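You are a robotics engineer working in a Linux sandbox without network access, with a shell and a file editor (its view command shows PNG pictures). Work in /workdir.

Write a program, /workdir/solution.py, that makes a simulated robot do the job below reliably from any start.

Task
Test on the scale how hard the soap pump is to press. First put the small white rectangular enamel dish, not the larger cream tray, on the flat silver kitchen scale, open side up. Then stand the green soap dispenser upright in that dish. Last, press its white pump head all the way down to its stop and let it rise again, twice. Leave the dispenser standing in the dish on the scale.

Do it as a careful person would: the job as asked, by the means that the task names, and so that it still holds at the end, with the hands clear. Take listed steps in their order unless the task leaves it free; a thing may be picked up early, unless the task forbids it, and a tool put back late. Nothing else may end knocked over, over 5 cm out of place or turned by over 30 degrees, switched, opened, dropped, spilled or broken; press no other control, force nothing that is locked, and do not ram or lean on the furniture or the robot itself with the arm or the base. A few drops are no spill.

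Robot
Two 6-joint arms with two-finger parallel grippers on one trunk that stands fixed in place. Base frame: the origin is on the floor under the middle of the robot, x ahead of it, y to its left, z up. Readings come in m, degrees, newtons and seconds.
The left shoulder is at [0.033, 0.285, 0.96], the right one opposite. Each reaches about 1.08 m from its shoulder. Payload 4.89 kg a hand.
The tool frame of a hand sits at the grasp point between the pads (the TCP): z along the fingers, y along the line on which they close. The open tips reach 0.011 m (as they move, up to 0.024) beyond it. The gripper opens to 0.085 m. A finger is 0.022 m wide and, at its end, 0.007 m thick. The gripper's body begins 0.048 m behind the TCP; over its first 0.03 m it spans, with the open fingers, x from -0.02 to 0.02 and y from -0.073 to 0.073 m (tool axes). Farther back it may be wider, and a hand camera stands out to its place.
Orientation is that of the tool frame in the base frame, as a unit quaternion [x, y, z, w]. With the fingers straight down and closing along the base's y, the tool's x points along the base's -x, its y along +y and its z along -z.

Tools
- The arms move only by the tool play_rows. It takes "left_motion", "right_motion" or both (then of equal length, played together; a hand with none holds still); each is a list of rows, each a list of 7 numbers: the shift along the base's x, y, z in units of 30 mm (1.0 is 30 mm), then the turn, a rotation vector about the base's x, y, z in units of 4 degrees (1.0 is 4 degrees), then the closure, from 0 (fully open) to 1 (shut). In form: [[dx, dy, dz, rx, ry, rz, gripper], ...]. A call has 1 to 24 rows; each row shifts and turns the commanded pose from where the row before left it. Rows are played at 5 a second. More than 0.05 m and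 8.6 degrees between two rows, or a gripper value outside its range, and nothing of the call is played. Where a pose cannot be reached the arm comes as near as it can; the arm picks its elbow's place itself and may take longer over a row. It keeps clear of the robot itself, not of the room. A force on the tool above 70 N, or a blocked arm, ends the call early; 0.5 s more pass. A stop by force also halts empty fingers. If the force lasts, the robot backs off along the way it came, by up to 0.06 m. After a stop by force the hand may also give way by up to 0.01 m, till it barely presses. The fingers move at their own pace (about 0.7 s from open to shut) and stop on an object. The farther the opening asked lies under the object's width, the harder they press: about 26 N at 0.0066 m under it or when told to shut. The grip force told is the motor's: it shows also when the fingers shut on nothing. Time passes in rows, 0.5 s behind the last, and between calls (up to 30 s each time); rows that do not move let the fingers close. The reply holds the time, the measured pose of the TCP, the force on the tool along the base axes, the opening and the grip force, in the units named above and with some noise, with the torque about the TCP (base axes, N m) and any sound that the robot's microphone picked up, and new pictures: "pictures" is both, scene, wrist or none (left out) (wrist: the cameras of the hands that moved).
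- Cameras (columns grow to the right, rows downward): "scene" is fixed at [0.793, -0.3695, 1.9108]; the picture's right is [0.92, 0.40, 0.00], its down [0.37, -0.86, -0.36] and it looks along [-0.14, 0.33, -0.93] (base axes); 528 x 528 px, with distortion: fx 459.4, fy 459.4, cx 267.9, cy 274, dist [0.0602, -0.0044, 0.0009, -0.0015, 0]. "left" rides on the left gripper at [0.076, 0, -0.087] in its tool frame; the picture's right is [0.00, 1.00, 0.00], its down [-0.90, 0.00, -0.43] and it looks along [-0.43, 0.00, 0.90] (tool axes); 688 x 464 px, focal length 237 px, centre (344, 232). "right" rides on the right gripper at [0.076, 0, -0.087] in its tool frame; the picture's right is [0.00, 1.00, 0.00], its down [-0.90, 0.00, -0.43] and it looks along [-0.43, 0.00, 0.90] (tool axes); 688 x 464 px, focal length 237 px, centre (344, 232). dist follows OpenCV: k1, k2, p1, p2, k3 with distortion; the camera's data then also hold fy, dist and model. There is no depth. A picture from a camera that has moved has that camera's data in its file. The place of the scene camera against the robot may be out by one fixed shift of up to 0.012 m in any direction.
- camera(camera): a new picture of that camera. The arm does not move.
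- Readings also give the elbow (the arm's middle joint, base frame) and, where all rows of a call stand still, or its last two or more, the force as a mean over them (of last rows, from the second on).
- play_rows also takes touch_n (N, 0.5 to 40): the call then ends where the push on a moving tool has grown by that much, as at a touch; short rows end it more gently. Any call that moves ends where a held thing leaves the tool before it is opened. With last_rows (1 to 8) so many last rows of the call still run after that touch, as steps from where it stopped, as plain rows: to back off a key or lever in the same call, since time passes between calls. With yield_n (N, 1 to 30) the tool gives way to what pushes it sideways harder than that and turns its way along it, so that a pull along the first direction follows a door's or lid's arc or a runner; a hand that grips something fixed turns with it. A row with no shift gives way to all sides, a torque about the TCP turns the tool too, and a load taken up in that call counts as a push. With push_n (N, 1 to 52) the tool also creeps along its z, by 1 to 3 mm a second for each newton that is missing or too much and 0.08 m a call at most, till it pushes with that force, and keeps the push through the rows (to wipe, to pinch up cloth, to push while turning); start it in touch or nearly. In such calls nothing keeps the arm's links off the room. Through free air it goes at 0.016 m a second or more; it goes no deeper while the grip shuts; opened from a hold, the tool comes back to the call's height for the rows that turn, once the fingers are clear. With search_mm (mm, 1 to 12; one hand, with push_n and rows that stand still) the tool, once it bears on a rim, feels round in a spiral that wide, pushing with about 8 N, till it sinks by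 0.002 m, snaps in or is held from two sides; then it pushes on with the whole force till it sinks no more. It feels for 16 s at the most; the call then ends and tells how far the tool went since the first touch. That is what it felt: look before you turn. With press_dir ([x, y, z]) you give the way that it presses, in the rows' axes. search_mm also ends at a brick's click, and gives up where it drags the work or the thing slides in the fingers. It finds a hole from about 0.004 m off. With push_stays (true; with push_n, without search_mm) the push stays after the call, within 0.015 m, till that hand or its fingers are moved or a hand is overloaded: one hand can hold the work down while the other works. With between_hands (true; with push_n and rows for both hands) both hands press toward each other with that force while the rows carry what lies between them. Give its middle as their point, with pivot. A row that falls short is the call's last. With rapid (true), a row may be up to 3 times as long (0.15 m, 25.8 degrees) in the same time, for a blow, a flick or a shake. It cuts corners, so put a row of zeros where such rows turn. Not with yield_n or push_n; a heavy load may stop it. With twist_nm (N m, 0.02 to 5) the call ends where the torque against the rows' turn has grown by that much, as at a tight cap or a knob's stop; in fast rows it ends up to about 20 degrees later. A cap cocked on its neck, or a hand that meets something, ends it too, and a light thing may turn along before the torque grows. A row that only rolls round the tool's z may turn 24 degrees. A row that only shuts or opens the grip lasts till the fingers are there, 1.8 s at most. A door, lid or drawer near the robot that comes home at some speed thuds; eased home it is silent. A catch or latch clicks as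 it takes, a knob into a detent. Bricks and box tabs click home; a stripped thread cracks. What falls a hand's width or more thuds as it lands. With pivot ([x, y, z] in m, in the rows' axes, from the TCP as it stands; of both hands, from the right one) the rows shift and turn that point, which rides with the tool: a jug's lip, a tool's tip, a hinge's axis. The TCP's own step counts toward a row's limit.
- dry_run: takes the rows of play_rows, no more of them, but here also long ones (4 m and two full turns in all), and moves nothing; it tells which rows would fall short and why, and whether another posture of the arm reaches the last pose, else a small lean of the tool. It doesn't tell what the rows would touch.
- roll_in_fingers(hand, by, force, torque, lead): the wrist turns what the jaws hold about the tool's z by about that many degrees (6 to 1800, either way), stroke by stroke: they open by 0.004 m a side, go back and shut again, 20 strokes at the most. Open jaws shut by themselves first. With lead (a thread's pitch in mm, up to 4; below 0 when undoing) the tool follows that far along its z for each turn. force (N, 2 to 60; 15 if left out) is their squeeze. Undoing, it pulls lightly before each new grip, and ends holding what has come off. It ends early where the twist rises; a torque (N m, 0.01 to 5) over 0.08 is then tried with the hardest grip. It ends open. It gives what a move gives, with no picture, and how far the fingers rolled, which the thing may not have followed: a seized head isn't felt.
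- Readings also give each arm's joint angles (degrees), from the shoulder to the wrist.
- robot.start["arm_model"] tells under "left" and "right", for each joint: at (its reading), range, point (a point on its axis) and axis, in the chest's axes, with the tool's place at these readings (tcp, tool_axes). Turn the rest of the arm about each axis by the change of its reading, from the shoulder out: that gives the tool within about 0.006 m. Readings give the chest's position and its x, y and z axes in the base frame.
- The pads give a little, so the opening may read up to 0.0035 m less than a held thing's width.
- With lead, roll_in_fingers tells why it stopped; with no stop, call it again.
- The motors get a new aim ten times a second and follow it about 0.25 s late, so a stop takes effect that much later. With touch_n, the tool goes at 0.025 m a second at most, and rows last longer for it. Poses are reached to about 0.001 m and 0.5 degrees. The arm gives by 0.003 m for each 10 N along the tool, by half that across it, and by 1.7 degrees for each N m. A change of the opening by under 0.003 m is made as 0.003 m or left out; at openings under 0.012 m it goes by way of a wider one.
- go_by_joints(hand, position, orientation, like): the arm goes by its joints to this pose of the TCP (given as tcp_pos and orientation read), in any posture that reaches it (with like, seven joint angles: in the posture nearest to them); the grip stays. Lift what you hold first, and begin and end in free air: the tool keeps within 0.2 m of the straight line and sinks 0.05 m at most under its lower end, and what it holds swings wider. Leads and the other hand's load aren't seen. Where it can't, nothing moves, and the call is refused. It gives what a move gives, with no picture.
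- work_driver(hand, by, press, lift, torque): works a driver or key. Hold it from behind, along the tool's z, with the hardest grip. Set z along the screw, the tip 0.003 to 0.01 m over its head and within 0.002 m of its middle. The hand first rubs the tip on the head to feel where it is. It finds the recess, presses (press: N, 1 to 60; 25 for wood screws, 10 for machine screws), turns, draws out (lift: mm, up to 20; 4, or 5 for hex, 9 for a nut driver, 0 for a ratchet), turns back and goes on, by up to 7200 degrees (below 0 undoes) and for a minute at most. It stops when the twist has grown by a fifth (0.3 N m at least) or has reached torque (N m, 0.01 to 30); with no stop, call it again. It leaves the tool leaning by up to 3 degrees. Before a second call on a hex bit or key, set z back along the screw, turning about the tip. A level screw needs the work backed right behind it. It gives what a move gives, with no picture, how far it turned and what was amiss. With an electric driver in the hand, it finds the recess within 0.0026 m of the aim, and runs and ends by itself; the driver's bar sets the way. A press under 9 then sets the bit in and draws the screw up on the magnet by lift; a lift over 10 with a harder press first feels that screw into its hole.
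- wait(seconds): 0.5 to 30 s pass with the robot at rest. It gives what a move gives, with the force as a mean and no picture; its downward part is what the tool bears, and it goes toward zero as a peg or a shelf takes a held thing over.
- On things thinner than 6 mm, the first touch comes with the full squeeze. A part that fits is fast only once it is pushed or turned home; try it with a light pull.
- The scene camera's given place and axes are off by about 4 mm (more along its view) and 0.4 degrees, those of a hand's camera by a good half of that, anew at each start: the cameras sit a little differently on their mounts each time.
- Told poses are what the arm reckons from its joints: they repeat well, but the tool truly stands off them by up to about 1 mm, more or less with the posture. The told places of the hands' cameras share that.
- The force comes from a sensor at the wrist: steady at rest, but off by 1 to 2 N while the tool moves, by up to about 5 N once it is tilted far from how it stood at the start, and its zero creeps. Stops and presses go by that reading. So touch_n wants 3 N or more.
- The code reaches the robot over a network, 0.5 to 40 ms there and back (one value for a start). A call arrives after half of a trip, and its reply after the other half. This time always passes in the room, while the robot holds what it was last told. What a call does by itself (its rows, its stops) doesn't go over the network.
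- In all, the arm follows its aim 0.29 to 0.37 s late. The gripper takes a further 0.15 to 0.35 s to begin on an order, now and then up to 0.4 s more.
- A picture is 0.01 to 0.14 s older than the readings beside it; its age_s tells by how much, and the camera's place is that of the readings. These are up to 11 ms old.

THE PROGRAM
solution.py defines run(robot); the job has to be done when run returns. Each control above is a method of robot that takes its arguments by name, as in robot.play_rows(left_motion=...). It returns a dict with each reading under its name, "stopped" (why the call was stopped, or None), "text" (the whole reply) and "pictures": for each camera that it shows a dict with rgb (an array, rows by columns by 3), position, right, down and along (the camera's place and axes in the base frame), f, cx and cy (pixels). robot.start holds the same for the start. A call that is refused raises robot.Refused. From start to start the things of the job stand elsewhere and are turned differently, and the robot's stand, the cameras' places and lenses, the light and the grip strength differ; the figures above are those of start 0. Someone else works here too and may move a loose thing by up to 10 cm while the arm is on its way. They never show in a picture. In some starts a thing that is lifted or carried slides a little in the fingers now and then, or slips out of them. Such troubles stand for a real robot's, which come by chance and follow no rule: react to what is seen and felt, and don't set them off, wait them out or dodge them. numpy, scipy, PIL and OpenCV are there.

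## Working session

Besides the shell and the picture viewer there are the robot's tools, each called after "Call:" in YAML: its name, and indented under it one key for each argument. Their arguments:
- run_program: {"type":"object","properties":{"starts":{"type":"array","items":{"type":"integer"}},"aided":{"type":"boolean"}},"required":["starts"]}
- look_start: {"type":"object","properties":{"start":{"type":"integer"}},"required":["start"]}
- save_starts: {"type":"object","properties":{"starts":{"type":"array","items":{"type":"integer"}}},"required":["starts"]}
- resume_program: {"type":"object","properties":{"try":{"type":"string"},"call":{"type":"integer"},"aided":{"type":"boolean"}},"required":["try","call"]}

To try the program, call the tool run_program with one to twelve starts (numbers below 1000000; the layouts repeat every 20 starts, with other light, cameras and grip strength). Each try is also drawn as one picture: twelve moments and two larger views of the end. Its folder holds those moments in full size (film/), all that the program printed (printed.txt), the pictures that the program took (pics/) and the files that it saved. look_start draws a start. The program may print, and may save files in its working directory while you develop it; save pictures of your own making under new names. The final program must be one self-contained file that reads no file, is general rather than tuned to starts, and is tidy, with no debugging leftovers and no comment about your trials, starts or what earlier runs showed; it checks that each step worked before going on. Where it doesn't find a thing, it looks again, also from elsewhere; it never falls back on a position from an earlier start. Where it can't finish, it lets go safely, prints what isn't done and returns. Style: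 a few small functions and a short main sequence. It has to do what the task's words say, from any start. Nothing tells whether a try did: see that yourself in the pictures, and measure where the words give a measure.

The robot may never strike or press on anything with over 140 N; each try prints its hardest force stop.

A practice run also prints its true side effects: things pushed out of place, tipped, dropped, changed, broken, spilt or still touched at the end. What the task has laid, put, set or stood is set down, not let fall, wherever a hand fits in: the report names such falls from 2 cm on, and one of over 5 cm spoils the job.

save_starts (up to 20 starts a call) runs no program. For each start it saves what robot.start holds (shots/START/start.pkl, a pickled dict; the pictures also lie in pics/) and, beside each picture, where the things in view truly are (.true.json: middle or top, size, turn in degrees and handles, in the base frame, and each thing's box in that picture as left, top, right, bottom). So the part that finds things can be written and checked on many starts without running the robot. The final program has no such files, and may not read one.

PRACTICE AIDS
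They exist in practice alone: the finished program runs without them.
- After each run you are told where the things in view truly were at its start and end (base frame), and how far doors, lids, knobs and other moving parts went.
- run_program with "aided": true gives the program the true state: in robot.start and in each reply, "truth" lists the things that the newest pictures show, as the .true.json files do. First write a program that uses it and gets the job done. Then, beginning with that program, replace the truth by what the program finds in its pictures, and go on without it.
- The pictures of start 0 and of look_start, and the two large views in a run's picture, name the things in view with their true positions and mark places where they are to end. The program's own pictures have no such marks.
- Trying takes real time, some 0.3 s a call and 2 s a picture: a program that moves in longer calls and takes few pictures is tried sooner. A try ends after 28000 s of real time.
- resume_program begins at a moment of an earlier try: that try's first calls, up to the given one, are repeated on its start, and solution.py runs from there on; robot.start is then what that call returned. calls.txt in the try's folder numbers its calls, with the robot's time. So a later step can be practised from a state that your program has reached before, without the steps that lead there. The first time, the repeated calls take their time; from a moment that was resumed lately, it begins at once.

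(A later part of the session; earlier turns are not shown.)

Call:
run_program:
  starts: [420,421,422,423,424,425,426,427,428,429,430,431]

```text
start 420: the program ran to its end; ended at 202 s after 94 calls; force stops 0; side effects: none; picture: runs/037_start420/film.png
truly, at the start (base frame, m): white enamel dish middle [0.77, -0.343, 0.883], turned -91.0 degrees; kitchen scale pan top [0.698, 0.08, 0.868], turned -90.0 degrees; soap dispenser middle [0.868, 0.283, 0.918], turned -57.0 degrees; soap dispenser pump middle [0.863, 0.291, 1.008], slid to -0.0 (shut 0.0, open 0.013); glass tumbler middle [0.596, -0.268, 0.901], turned -90.0 degrees; glass tumbler middle [0.602, -0.354, 0.901], turned -90.0 degrees; tall white cup middle [0.736, -0.165, 0.909], turned -90.0 degrees; wire draining rack middle [0.723, -0.32, 0.853], turned -90.0 degrees; kitchen scale tare button middle [0.594, 0.025, 0.869], slid to -0.0 (shut 0.0, open 0.002); cream enamel tray middle [0.767, -0.318, 0.877], turned -89.0 degrees; tall white cup middle [0.836, -0.165, 0.909], turned -90.0 degrees
truly, at the end (base frame, m): white enamel dish middle [0.699, 0.075, 0.891], turned -90.0 degrees; kitchen scale pan top [0.698, 0.08, 0.868], turned -90.0 degrees; soap dispenser middle [0.704, 0.075, 0.94], turned -3.0 degrees; soap dispenser pump middle [0.694, 0.075, 1.03], slid to -0.0 (shut 0.0, open 0.013); glass tumbler middle [0.602, -0.354, 0.901], turned -90.0 degrees; glass tumbler middle [0.596, -0.268, 0.901], turned -90.0 degrees
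truly, parts that move: soap dispenser pump slides from 0 (shut) to 13 (open) mm: -0 at the start, -0 to 13 on the way, -0 at the end; kitchen scale tare button slides from 0 (shut) to 2 (open) mm: -0 at the start, -0 to -0 on the way, -0 at the end; top linen unit drawer slides from 0 (shut) to 495 (open) mm: 0 at the start, 0 to 0 on the way, 0 at the end; water heat dial turns from 0 (shut) to 120 (open) degrees: 0 at the start, 0 to 0 on the way, 0 at the end; blue spray trigger turns from 0 (shut) to 20 (open) degrees: -0 at the start, -0 to -0 on the way, -0 at the end; tap spout turns from 0 (shut) to -55 (open) degrees: 0 at the start, 0 to 0 on the way, 0 at the end; tap lever turns from 0 (shut) to 50 (open) degrees: 0 at the start, 0 to 0 on the way, 0 at the end; rinse water key slides from 0 (shut) to 3 (open) mm: -0 at the start, -0 to -0 on the way, -0 at the end
Done. The pump reached its stop at no more than 16 N.

start 421: the program ran to its end; ended at 194 s after 91 calls; force stops 0; side effects: none; picture: runs/037_start421/film.png
truly, at the start (base frame, m): white enamel dish middle [0.77, -0.293, 0.883], turned -91.0 degrees; kitchen scale pan top [0.698, 0.13, 0.868], turned -90.0 degrees; soap dispenser middle [0.762, 0.279, 0.918], turned 136.0 degrees; soap dispenser pump middle [0.769, 0.272, 1.008], slid to -0.0 (shut 0.0, open 0.013); glass tumbler middle [0.596, -0.218, 0.901], turned -90.0 degrees; glass tumbler middle [0.603, -0.304, 0.901], turned -90.0 degrees; kitchen scale tare button middle [0.594, 0.075, 0.869], slid to -0.0 (shut 0.0, open 0.002); kitchen scale middle [0.68, 0.13, 0.859], turned -90.0 degrees; tall white cup middle [0.736, -0.115, 0.909], turned -90.0 degrees; wire draining rack middle [0.723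, -0.27, 0.853], turned -90.0 degrees
truly, at the end (base frame, m): white enamel dish middle [0.7, 0.126, 0.891], turned -90.0 degrees; kitchen scale pan top [0.698, 0.13, 0.868], turned -90.0 degrees; soap dispenser middle [0.699, 0.122, 0.94], turned 176.0 degrees; soap dispenser pump middle [0.709, 0.121, 1.03], slid to -0.0 (shut 0.0, open 0.013); glass tumbler middle [0.603, -0.304, 0.901], turned -90.0 degrees; glass tumbler middle [0.596, -0.218, 0.901], turned -90.0 degrees
truly, parts that move: soap dispenser pump slides from 0 (shut) to 13 (open) mm: -0 at the start, -0 to 13 on the way, -0 at the end; kitchen scale tare button slides from 0 (shut) to 2 (open) mm: -0 at the start, -0 to -0 on the way, -0 at the end; top linen unit drawer slides from 0 (shut) to 495 (open) mm: 0 at the start, 0 to 0 on the way, 0 at the end; blue spray trigger turns from 0 (shut) to 20 (open) degrees: -0 at the start, -0 to -0 on the way, -0 at the end; green spray trigger turns from 0 (shut) to 20 (open) degrees: -0 at the start, -0 to -0 on the way, -0 at the end; tap spout turns from 0 (shut) to -55 (open) degrees: 0 at the start, 0 to 0 on the way, 0 at the end; tap lever turns from 0 (shut) to 50 (open) degrees: 0 at the start, 0 to 0 on the way, 0 at the end; water heat dial turns from 0 (shut) to 120 (open) degrees: 0 at the start, 0 to 0 on the way, 0 at the end
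Done. The pump reached its stop at no more than 20 N.

start 422: the program ran to its end; ended at 205 s after 100 calls; force stops 0; side effects: none; picture: runs/037_start422/film.png
truly, at the start (base frame, m): white enamel dish middle [0.77, -0.293, 0.883], turned -91.0 degrees; kitchen scale pan top [0.698, 0.13, 0.868], turned -90.0 degrees; soap dispenser middle [0.617, 0.364, 0.918], turned 56.0 degrees; soap dispenser pump middle [0.611, 0.356, 1.008], slid to -0.0 (shut 0.0, open 0.013); glass tumbler middle [0.596, -0.218, 0.901], turned -90.0 degrees; kitchen scale tare button middle [0.594, 0.075, 0.869], slid to -0.0 (shut 0.0, open 0.002)
truly, at the end (base frame, m): white enamel dish middle [0.699, 0.127, 0.891], turned -90.0 degrees; kitchen scale pan top [0.698, 0.13, 0.868], turned -90.0 degrees; soap dispenser middle [0.697, 0.128, 0.94], turned 9.0 degrees; soap dispenser pump middle [0.687, 0.126, 1.03], slid to -0.0 (shut 0.0, open 0.013); glass tumbler middle [0.602, -0.304, 0.901], turned -90.0 degrees; glass tumbler middle [0.596, -0.218, 0.901], turned -90.0 degrees
truly, parts that move: soap dispenser pump slides from 0 (shut) to 13 (open) mm: -0 at the start, -0 to 13 on the way, -0 at the end; kitchen scale tare button slides from 0 (shut) to 2 (open) mm: -0 at the start, -0 to -0 on the way, -0 at the end; top linen unit drawer slides from 0 (shut) to 495 (open) mm: 0 at the start, 0 to 0 on the way, 0 at the end; water heat dial turns from 0 (shut) to 120 (open) degrees: 0 at the start, 0 to 0 on the way, 0 at the end; blue spray trigger turns from 0 (shut) to 20 (open) degrees: -0 at the start, -0 to -0 on the way, -0 at the end; tap spout turns from 0 (shut) to -55 (open) degrees: 0 at the start, 0 to 0 on the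 way, 0 at the end; tap lever turns from 0 (shut) to 50 (open) degrees: 0 at the start, 0 to 0 on the way, 0 at the end; warm water key slides from 0 (shut) to 3 (open) mm: -0 at the start, -0 to -0 on the way, -0 at the end
Done. The pump reached its stop at no more than 16 N.

start 423: the program ran to its end; ended at 212 s after 97 calls; force stops 0; side effects: none; picture: runs/037_start423/film.png
truly, at the start (base frame, m): white enamel dish middle [0.72, -0.293, 0.883], turned -91.0 degrees; kitchen scale pan top [0.648, 0.13, 0.868], turned -90.0 degrees; soap dispenser middle [0.688, 0.396, 0.918], turned -57.0 degrees; soap dispenser pump middle [0.683, 0.404, 1.008], slid to -0.0 (shut 0.0, open 0.013); glass tumbler middle [0.546, -0.218, 0.901], turned -90.0 degrees; glass tumbler middle [0.552, -0.304, 0.901], turned -90.0 degrees; kitchen scale tare button middle [0.544, 0.075, 0.869], slid to -0.0 (shut 0.0, open 0.002); tall white cup middle [0.686, -0.115, 0.909], turned -90.0 degrees
truly, at the end (base frame, m): white enamel dish middle [0.65, 0.125, 0.891], turned -90.0 degrees; kitchen scale pan top [0.648, 0.13, 0.868], turned -90.0 degrees; soap dispenser middle [0.655, 0.123, 0.94], turned -6.0 degrees; soap dispenser pump middle [0.645, 0.124, 1.03], slid to -0.0 (shut 0.0, open 0.013); glass tumbler middle [0.552, -0.304, 0.901], turned -90.0 degrees; glass tumbler middle [0.546, -0.218, 0.901], turned -90.0 degrees; tap spout middle [0.81, -0.526, 1.194], turned to 0.0 degrees (shut 0.0, open -55.0)
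truly, parts that move: soap dispenser pump slides from 0 (shut) to 13 (open) mm: -0 at the start, -0 to 13 on the way, -0 at the end; kitchen scale tare button slides from 0 (shut) to 2 (open) mm: -0 at the start, -0 to -0 on the way, -0 at the end; tap spout turns from 0 (shut) to -55 (open) degrees: 0 at the start, 0 to 0 on the way, 0 at the end; top linen unit drawer slides from 0 (shut) to 495 (open) mm: 0 at the start, 0 to 0 on the way, 0 at the end; water heat dial turns from 0 (shut) to 120 (open) degrees: 0 at the start, 0 to 0 on the way, 0 at the end; blue spray trigger turns from 0 (shut) to 20 (open) degrees: -0 at the start, -0 to -0 on the way, -0 at the end; green spray trigger turns from 0 (shut) to 20 (open) degrees: -0 at the start, -0 to -0 on the way, -0 at the end; tap lever turns from 0 (shut) to 50 (open) degrees: 0 at the start, 0 to 0 on the way, 0 at the end
Done. The pump reached its stop at no more than 20 N.

start 424: the program ran to its end; ended at 202 s after 120 calls; force stops 0; side effects: none; picture: runs/037_start424/film.png
truly, at the start (base frame, m): white enamel dish middle [0.77, -0.343, 0.883], turned -91.0 degrees; kitchen scale pan top [0.698, 0.08, 0.868], turned -90.0 degrees; soap dispenser middle [0.794, 0.23, 0.918], turned -114.0 degrees; soap dispenser pump middle [0.798, 0.239, 1.008], slid to -0.0 (shut 0.0, open 0.013); glass tumbler middle [0.596, -0.268, 0.901], turned -90.0 degrees; glass tumbler middle [0.602, -0.354, 0.901], turned -90.0 degrees; tall white cup middle [0.736, -0.165, 0.909], turned -90.0 degrees; wire draining rack middle [0.723, -0.32, 0.853], turned -90.0 degrees
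truly, at the end (base frame, m): white enamel dish middle [0.699, 0.078, 0.891], turned -90.0 degrees; kitchen scale pan top [0.698, 0.08, 0.868], turned -90.0 degrees; soap dispenser middle [0.695, 0.077, 0.94], turned -180.0 degrees; soap dispenser pump middle [0.705, 0.077, 1.03], slid to -0.0 (shut 0.0, open 0.013); glass tumbler middle [0.602, -0.354, 0.901], turned -90.0 degrees; glass tumbler middle [0.596, -0.268, 0.901], turned -90.0 degrees
truly, parts that move: soap dispenser pump slides from 0 (shut) to 13 (open) mm: -0 at the start, -0 to 13 on the way, -0 at the end; kitchen scale tare button slides from 0 (shut) to 2 (open) mm: -0 at the start, -0 to -0 on the way, -0 at the end; top linen unit drawer slides from 0 (shut) to 495 (open) mm: 0 at the start, 0 to 0 on the way, 0 at the end; tap spout turns from 0 (shut) to -55 (open) degrees: 0 at the start, 0 to 0 on the way, 0 at the end; water heat dial turns from 0 (shut) to 120 (open) degrees: 0 at the start, 0 to 0 on the way, 0 at the end; blue spray trigger turns from 0 (shut) to 20 (open) degrees: -0 at the start, -0 to -0 on the way, -0 at the end; tap lever turns from 0 (shut) to 50 (open) degrees: 0 at the start, 0 to 0 on the way, 0 at the end; rinse water key slides from 0 (shut) to 3 (open) mm: -0 at the start, -0 to -0 on the way, -0 at the end
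Done. The pump reached its stop at no more than 16 N.

start 425: the program ran to its end; ended at 205 s after 92 calls; force stops 0; side effects: none; picture: runs/037_start425/film.png
truly, at the start (base frame, m): white enamel dish middle [0.77, -0.393, 0.883], turned -91.0 degrees; kitchen scale pan top [0.698, 0.03, 0.868], turned -90.0 degrees; soap dispenser middle [0.703, 0.289, 0.918], turned 67.0 degrees; soap dispenser pump middle [0.699, 0.28, 1.008], slid to -0.0 (shut 0.0, open 0.013); glass tumbler middle [0.596, -0.318, 0.901], turned -90.0 degrees; kitchen scale tare button middle [0.594, -0.025, 0.869], slid to -0.0 (shut 0.0, open 0.002); glass tumbler middle [0.602, -0.404, 0.901], turned -90.0 degrees; kitchen scale middle [0.68, 0.03, 0.859], turned -90.0 degrees
truly, at the end (base frame, m): white enamel dish middle [0.699, 0.026, 0.891], turned -90.0 degrees; kitchen scale pan top [0.698, 0.03, 0.868], turned -90.0 degrees; soap dispenser middle [0.699, 0.027, 0.94], turned -1.0 degrees; soap dispenser pump middle [0.69, 0.027, 1.03], slid to -0.0 (shut 0.0, open 0.013); glass tumbler middle [0.602, -0.404, 0.901], turned -90.0 degrees; glass tumbler middle [0.596, -0.318, 0.901], turned -90.0 degrees
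truly, parts that move: soap dispenser pump slides from 0 (shut) to 13 (open) mm: -0 at the start, -0 to 13 on the way, -0 at the end; kitchen scale tare button slides from 0 (shut) to 2 (open) mm: -0 at the start, -0 to -0 on the way, -0 at the end; top linen unit drawer slides from 0 (shut) to 495 (open) mm: 0 at the start, 0 to 0 on the way, 0 at the end; tap spout turns from 0 (shut) to -55 (open) degrees: 0 at the start, 0 to 0 on the way, 0 at the end; blue spray trigger turns from 0 (shut) to 20 (open) degrees: -0 at the start, -0 to -0 on the way, -0 at the end; tap lever turns from 0 (shut) to 50 (open) degrees: 0 at the start, 0 to 0 on the way, 0 at the end; water heat dial turns from 0 (shut) to 120 (open) degrees: 0 at the start, 0 to 0 on the way, 0 at the end; rinse water key slides from 0 (shut) to 3 (open) mm: -0 at the start, -0 to -0 on the way, -0 at the end
Done. The pump reached its stop at no more than 16 N.

start 426: the program ran to its end; ended at 201 s after 93 calls; force stops 0; side effects: none; picture: runs/037_start426/film.png
truly, at the start (base frame, m): white enamel dish middle [0.77, -0.343, 0.883], turned -91.0 degrees; kitchen scale pan top [0.698, 0.08, 0.868], turned -90.0 degrees; soap dispenser middle [0.584, 0.326, 0.918], turned -56.0 degrees; soap dispenser pump middle [0.579, 0.334, 1.008], slid to -0.0 (shut 0.0, open 0.013); glass tumbler middle [0.596, -0.268, 0.901], turned -90.0 degrees; glass tumbler middle [0.602, -0.354, 0.901], turned -90.0 degrees
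truly, at the end (base frame, m): white enamel dish middle [0.699, 0.077, 0.891], turned -89.0 degrees; kitchen scale pan top [0.698, 0.08, 0.868], turned -90.0 degrees; soap dispenser middle [0.7, 0.076, 0.94], turned -7.0 degrees; soap dispenser pump middle [0.69, 0.077, 1.03], slid to -0.0 (shut 0.0, open 0.013); glass tumbler middle [0.602, -0.354, 0.901], turned -90.0 degrees; glass tumbler middle [0.596, -0.268, 0.901], turned -90.0 degrees
truly, parts that move: soap dispenser pump slides from 0 (shut) to 13 (open) mm: -0 at the start, -0 to 13 on the way, -0 at the end; kitchen scale tare button slides from 0 (shut) to 2 (open) mm: -0 at the start, -0 to -0 on the way, -0 at the end; top linen unit drawer slides from 0 (shut) to 495 (open) mm: 0 at the start, 0 to 0 on the way, 0 at the end; blue spray trigger turns from 0 (shut) to 20 (open) degrees: -0 at the start, -0 to -0 on the way, -0 at the end; tap spout turns from 0 (shut) to -55 (open) degrees: 0 at the start, 0 to 0 on the way, 0 at the end; tap lever turns from 0 (shut) to 50 (open) degrees: 0 at the start, 0 to 0 on the way, 0 at the end; water heat dial turns from 0 (shut) to 120 (open) degrees: 0 at the start, 0 to 0 on the way, 0 at the end; rinse water key slides from 0 (shut) to 3 (open) mm: -0 at the start, -0 to -0 on the way, -0 at the end
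Done. The pump reached its stop at no more than 20 N.

start 427: the program ran to its end; ended at 210 s after 94 calls; force stops 0; side effects: none; picture: runs/037_start427/film.png
truly, at the start (base frame, m): white enamel dish middle [0.82, -0.293, 0.883], turned -91.0 degrees; kitchen scale pan top [0.748, 0.13, 0.868], turned -90.0 degrees; soap dispenser middle [0.891, 0.337, 0.918], turned -72.0 degrees; soap dispenser pump middle [0.888, 0.346, 1.008], slid to -0.0 (shut 0.0, open 0.013); kitchen scale tare button middle [0.644, 0.075, 0.869], slid to -0.0 (shut 0.0, open 0.002); kitchen scale middle [0.73, 0.13, 0.859], turned -90.0 degrees
truly, at the end (base frame, m): white enamel dish middle [0.752, 0.127, 0.891], turned -70.0 degrees; kitchen scale pan top [0.748, 0.13, 0.868], turned -90.0 degrees; soap dispenser middle [0.754, 0.126, 0.94], turned 15.0 degrees; soap dispenser pump middle [0.745, 0.123, 1.03], slid to -0.0 (shut 0.0, open 0.013); glass tumbler middle [0.652, -0.304, 0.901], turned -90.0 degrees; glass tumbler middle [0.646, -0.218, 0.901], turned -90.0 degrees
truly, parts that move: soap dispenser pump slides from 0 (shut) to 13 (open) mm: -0 at the start, -0 to 13 on the way, -0 at the end; kitchen scale tare button slides from 0 (shut) to 2 (open) mm: -0 at the start, -0 to -0 on the way, -0 at the end; top linen unit drawer slides from 0 (shut) to 495 (open) mm: 0 at the start, 0 to 0 on the way, 0 at the end; water heat dial turns from 0 (shut) to 120 (open) degrees: 0 at the start, 0 to 0 on the way, 0 at the end; blue spray trigger turns from 0 (shut) to 20 (open) degrees: -0 at the start, -0 to -0 on the way, -0 at the end; pure water key slides from 0 (shut) to 3 (open) mm: -0 at the start, -0 to -0 on the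 way, -0 at the end; tap spout turns from 0 (shut) to -55 (open) degrees: 0 at the start, 0 to 0 on the way, 0 at the end; tap lever turns from 0 (shut) to 50 (open) degrees: 0 at the start, 0 to 0 on the way, 0 at the end
Done. The pump reached its stop at no more than 20 N.

start 428: the program ran to its end; ended at 203 s after 98 calls; force stops 0; side effects: none; picture: runs/037_start428/film.png
truly, at the start (base frame, m): white enamel dish middle [0.72, -0.393, 0.883], turned -91.0 degrees; kitchen scale pan top [0.648, 0.03, 0.868], turned -90.0 degrees; soap dispenser middle [0.842, 0.21, 0.918], turned -122.0 degrees; soap dispenser pump middle [0.847, 0.218, 1.008], slid to -0.0 (shut 0.0, open 0.013); kitchen scale tare button middle [0.544, -0.025, 0.869], slid to -0.0 (shut 0.0, open 0.002); kitchen scale middle [0.63, 0.03, 0.859], turned -90.0 degrees; glass tumbler middle [0.546, -0.318, 0.901], turned -90.0 degrees; glass tumbler middle [0.552, -0.404, 0.901], turned -90.0 degrees; tall white cup middle [0.686, -0.215, 0.909], turned -90.0 degrees
truly, at the end (base frame, m): white enamel dish middle [0.65, 0.027, 0.891], turned -90.0 degrees; kitchen scale pan top [0.648, 0.03, 0.868], turned -90.0 degrees; soap dispenser middle [0.648, 0.026, 0.94], turned -179.0 degrees; soap dispenser pump middle [0.658, 0.026, 1.03], slid to -0.0 (shut 0.0, open 0.013); glass tumbler middle [0.552, -0.404, 0.901], turned -90.0 degrees; glass tumbler middle [0.546, -0.318, 0.901], turned -90.0 degrees
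truly, parts that move: soap dispenser pump slides from 0 (shut) to 13 (open) mm: -0 at the start, -0 to 13 on the way, -0 at the end; kitchen scale tare button slides from 0 (shut) to 2 (open) mm: -0 at the start, -0 to -0 on the way, -0 at the end; top linen unit drawer slides from 0 (shut) to 495 (open) mm: 0 at the start, 0 to 0 on the way, 0 at the end; blue spray trigger turns from 0 (shut) to 20 (open) degrees: -0 at the start, -0 to -0 on the way, -0 at the end; tap spout turns from 0 (shut) to -55 (open) degrees: 0 at the start, 0 to 0 on the way, 0 at the end; tap lever turns from 0 (shut) to 50 (open) degrees: 0 at the start, 0 to 0 on the way, 0 at the end; water heat dial turns from 0 (shut) to 120 (open) degrees: 0 at the start, 0 to 0 on the way, 0 at the end; rinse water key slides from 0 (shut) to 3 (open) mm: -0 at the start, -0 to -0 on the way, -0 at the end
Done. The pump reached its stop at no more than 20 N.

start 429: the program ran to its end; ended at 206 s after 112 calls; force stops 0; side effects: none; picture: runs/037_start429/film.png
truly, at the start (base frame, m): white enamel dish middle [0.77, -0.343, 0.883], turned -91.0 degrees; kitchen scale pan top [0.698, 0.08, 0.868], turned -90.0 degrees; soap dispenser middle [0.77, 0.28, 0.918], turned -158.0 degrees; soap dispenser pump middle [0.779, 0.283, 1.008], slid to -0.0 (shut 0.0, open 0.013); kitchen scale tare button middle [0.594, 0.025, 0.869], slid to -0.0 (shut 0.0, open 0.002); glass tumbler middle [0.596, -0.268, 0.901], turned -90.0 degrees; kitchen scale middle [0.68, 0.08, 0.859], turned -90.0 degrees; glass tumbler middle [0.602, -0.354, 0.901], turned -90.0 degrees
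truly, at the end (base frame, m): white enamel dish middle [0.7, 0.076, 0.891], turned -90.0 degrees; kitchen scale pan top [0.698, 0.08, 0.868], turned -90.0 degrees; soap dispenser middle [0.702, 0.078, 0.94], turned -179.0 degrees; soap dispenser pump middle [0.712, 0.078, 1.03], slid to -0.0 (shut 0.0, open 0.013); glass tumbler middle [0.602, -0.354, 0.901], turned -90.0 degrees; glass tumbler middle [0.596, -0.268, 0.901], turned -90.0 degrees
truly, parts that move: soap dispenser pump slides from 0 (shut) to 13 (open) mm: -0 at the start, -0 to 13 on the way, -0 at the end; kitchen scale tare button slides from 0 (shut) to 2 (open) mm: -0 at the start, -0 to -0 on the way, -0 at the end; top linen unit drawer slides from 0 (shut) to 495 (open) mm: 0 at the start, 0 to 0 on the way, 0 at the end; blue spray trigger turns from 0 (shut) to 20 (open) degrees: -0 at the start, -0 to -0 on the way, -0 at the end; green spray trigger turns from 0 (shut) to 20 (open) degrees: -0 at the start, -0 to -0 on the way, -0 at the end; tap spout turns from 0 (shut) to -55 (open) degrees: 0 at the start, 0 to 0 on the way, 0 at the end; tap lever turns from 0 (shut) to 50 (open) degrees: 0 at the start, 0 to 0 on the way, 0 at the end; water heat dial turns from 0 (shut) to 120 (open) degrees: 0 at the start, 0 to 0 on the way, 0 at the end
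Done. The pump reached its stop at no more than 16 N.

start 430: the program ran to its end; ended at 201 s after 92 calls; force stops 0; side effects: none; picture: runs/037_start430/film.png
truly, at the start (base frame, m): white enamel dish middle [0.77, -0.293, 0.883], turned -91.0 degrees; kitchen scale pan top [0.698, 0.13, 0.868], turned -90.0 degrees; soap dispenser middle [0.857, 0.246, 0.918], turned 36.0 degrees; soap dispenser pump middle [0.849, 0.24, 1.008], slid to -0.0 (shut 0.0, open 0.013); glass tumbler middle [0.596, -0.218, 0.901], turned -90.0 degrees; glass tumbler middle [0.602, -0.304, 0.901], turned -90.0 degrees; tall white cup middle [0.736, -0.115, 0.909], turned -90.0 degrees
truly, at the end (base frame, m): white enamel dish middle [0.699, 0.124, 0.891], turned -90.0 degrees; kitchen scale pan top [0.698, 0.13, 0.868], turned -90.0 degrees; soap dispenser middle [0.699, 0.119, 0.94], turned 6.0 degrees; soap dispenser pump middle [0.689, 0.118, 1.03], slid to -0.0 (shut 0.0, open 0.013); glass tumbler middle [0.602, -0.304, 0.901], turned -90.0 degrees; glass tumbler middle [0.596, -0.218, 0.901], turned -90.0 degrees
truly, parts that move: soap dispenser pump slides from 0 (shut) to 13 (open) mm: -0 at the start, -0 to 13 on the way, -0 at the end; kitchen scale tare button slides from 0 (shut) to 2 (open) mm: -0 at the start, -0 to -0 on the way, -0 at the end; top linen unit drawer slides from 0 (shut) to 495 (open) mm: 0 at the start, 0 to 0 on the way, 0 at the end; tap spout turns from 0 (shut) to -55 (open) degrees: 0 at the start, 0 to 0 on the way, 0 at the end; water heat dial turns from 0 (shut) to 120 (open) degrees: 0 at the start, 0 to 0 on the way, 0 at the end; blue spray trigger turns from 0 (shut) to 20 (open) degrees: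 -0 at the start, -0 to -0 on the way, -0 at the end; tap lever turns from 0 (shut) to 50 (open) degrees: 0 at the start, 0 to 0 on the way, 0 at the end; warm water key slides from 0 (shut) to 3 (open) mm: -0 at the start, -0 to -0 on the way, -0 at the end
Done. The pump reached its stop at no more than 16 N.

start 431: the program ran to its end; ended at 207 s after 93 calls; force stops 0; side effects: none; picture: runs/037_start431/film.png
truly, at the start (base frame, m): white enamel dish middle [0.82, -0.393, 0.883], turned -91.0 degrees; kitchen scale pan top [0.748, 0.03, 0.868], turned -90.0 degrees; soap dispenser middle [0.715, 0.342, 0.918], turned 57.0 degrees; soap dispenser pump middle [0.71, 0.334, 1.008], slid to -0.0 (shut 0.0, open 0.013); glass tumbler middle [0.646, -0.318, 0.901], turned -90.0 degrees; kitchen scale tare button middle [0.644, -0.025, 0.869], slid to -0.0 (shut 0.0, open 0.002); glass tumbler middle [0.652, -0.404, 0.901], turned -90.0 degrees
truly, at the end (base frame, m): white enamel dish middle [0.75, 0.028, 0.891], turned -90.0 degrees; kitchen scale pan top [0.748, 0.03, 0.868], turned -90.0 degrees; soap dispenser middle [0.747, 0.026, 0.94], turned 5.0 degrees; soap dispenser pump middle [0.737, 0.025, 1.03], slid to -0.0 (shut 0.0, open 0.013); glass tumbler middle [0.652, -0.404, 0.901], turned -90.0 degrees; glass tumbler middle [0.646, -0.318, 0.901], turned -90.0 degrees
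truly, parts that move: soap dispenser pump slides from 0 (shut) to 13 (open) mm: -0 at the start, -0 to 13 on the way, -0 at the end; kitchen scale tare button slides from 0 (shut) to 2 (open) mm: -0 at the start, -0 to -0 on the way, -0 at the end; top linen unit drawer slides from 0 (shut) to 495 (open) mm: 0 at the start, 0 to 0 on the way, 0 at the end; blue spray trigger turns from 0 (shut) to 20 (open) degrees: -0 at the start, -0 to -0 on the way, -0 at the end; green spray trigger turns from 0 (shut) to 20 (open) degrees: -0 at the start, -0 to -0 on the way, -0 at the end; tap spout turns from 0 (shut) to -55 (open) degrees: 0 at the start, 0 to 0 on the way, 0 at the end; tap lever turns from 0 (shut) to 50 (open) degrees: 0 at the start, 0 to 0 on the way, 0 at the end; water heat dial turns from 0 (shut) to 120 (open) degrees: 0 at the start, 0 to 0 on the way, 0 at the end
Done. The pump reached its stop at no more than 20 N.
```

View /workdir/runs/037_start431/film.png

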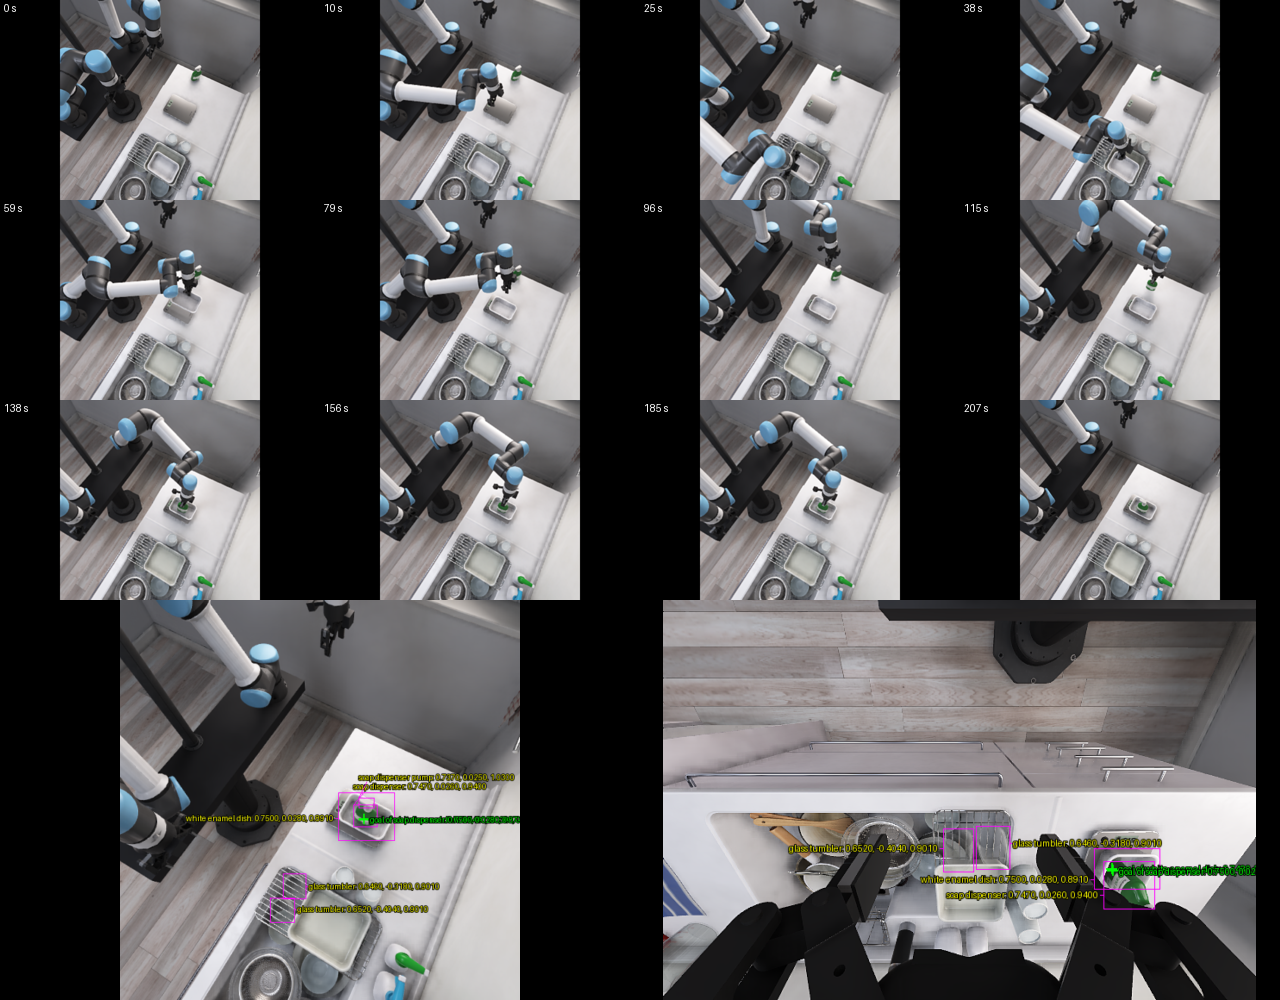

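```bash
cd /workdir; md5sum solution.py dev/core.py runs/037_start431/solution.py; cat runs/03[567]_*/printed.txt | sort | uniq -c
```

```text
fe51261de7580a57811b293accb4dda2  solution.py
fe51261de7580a57811b293accb4dda2  dev/core.py
fe51261de7580a57811b293accb4dda2  runs/037_start431/solution.py
     20 Done. The pump reached its stop at no more than 16 N.
     12 Done. The pump reached its stop at no more than 20 N.
      1 Setback in putting the dish on the scale: the dispenser slipped out of the fingers.
      2 Setback in standing the dispenser in the dish: the dispenser had fallen over and was stood up again.
      1 Setback in standing the dispenser in the dish: the dispenser slid in the fingers.
      2 Setback in standing the dispenser in the dish: the dispenser slipped out of the fingers.
```

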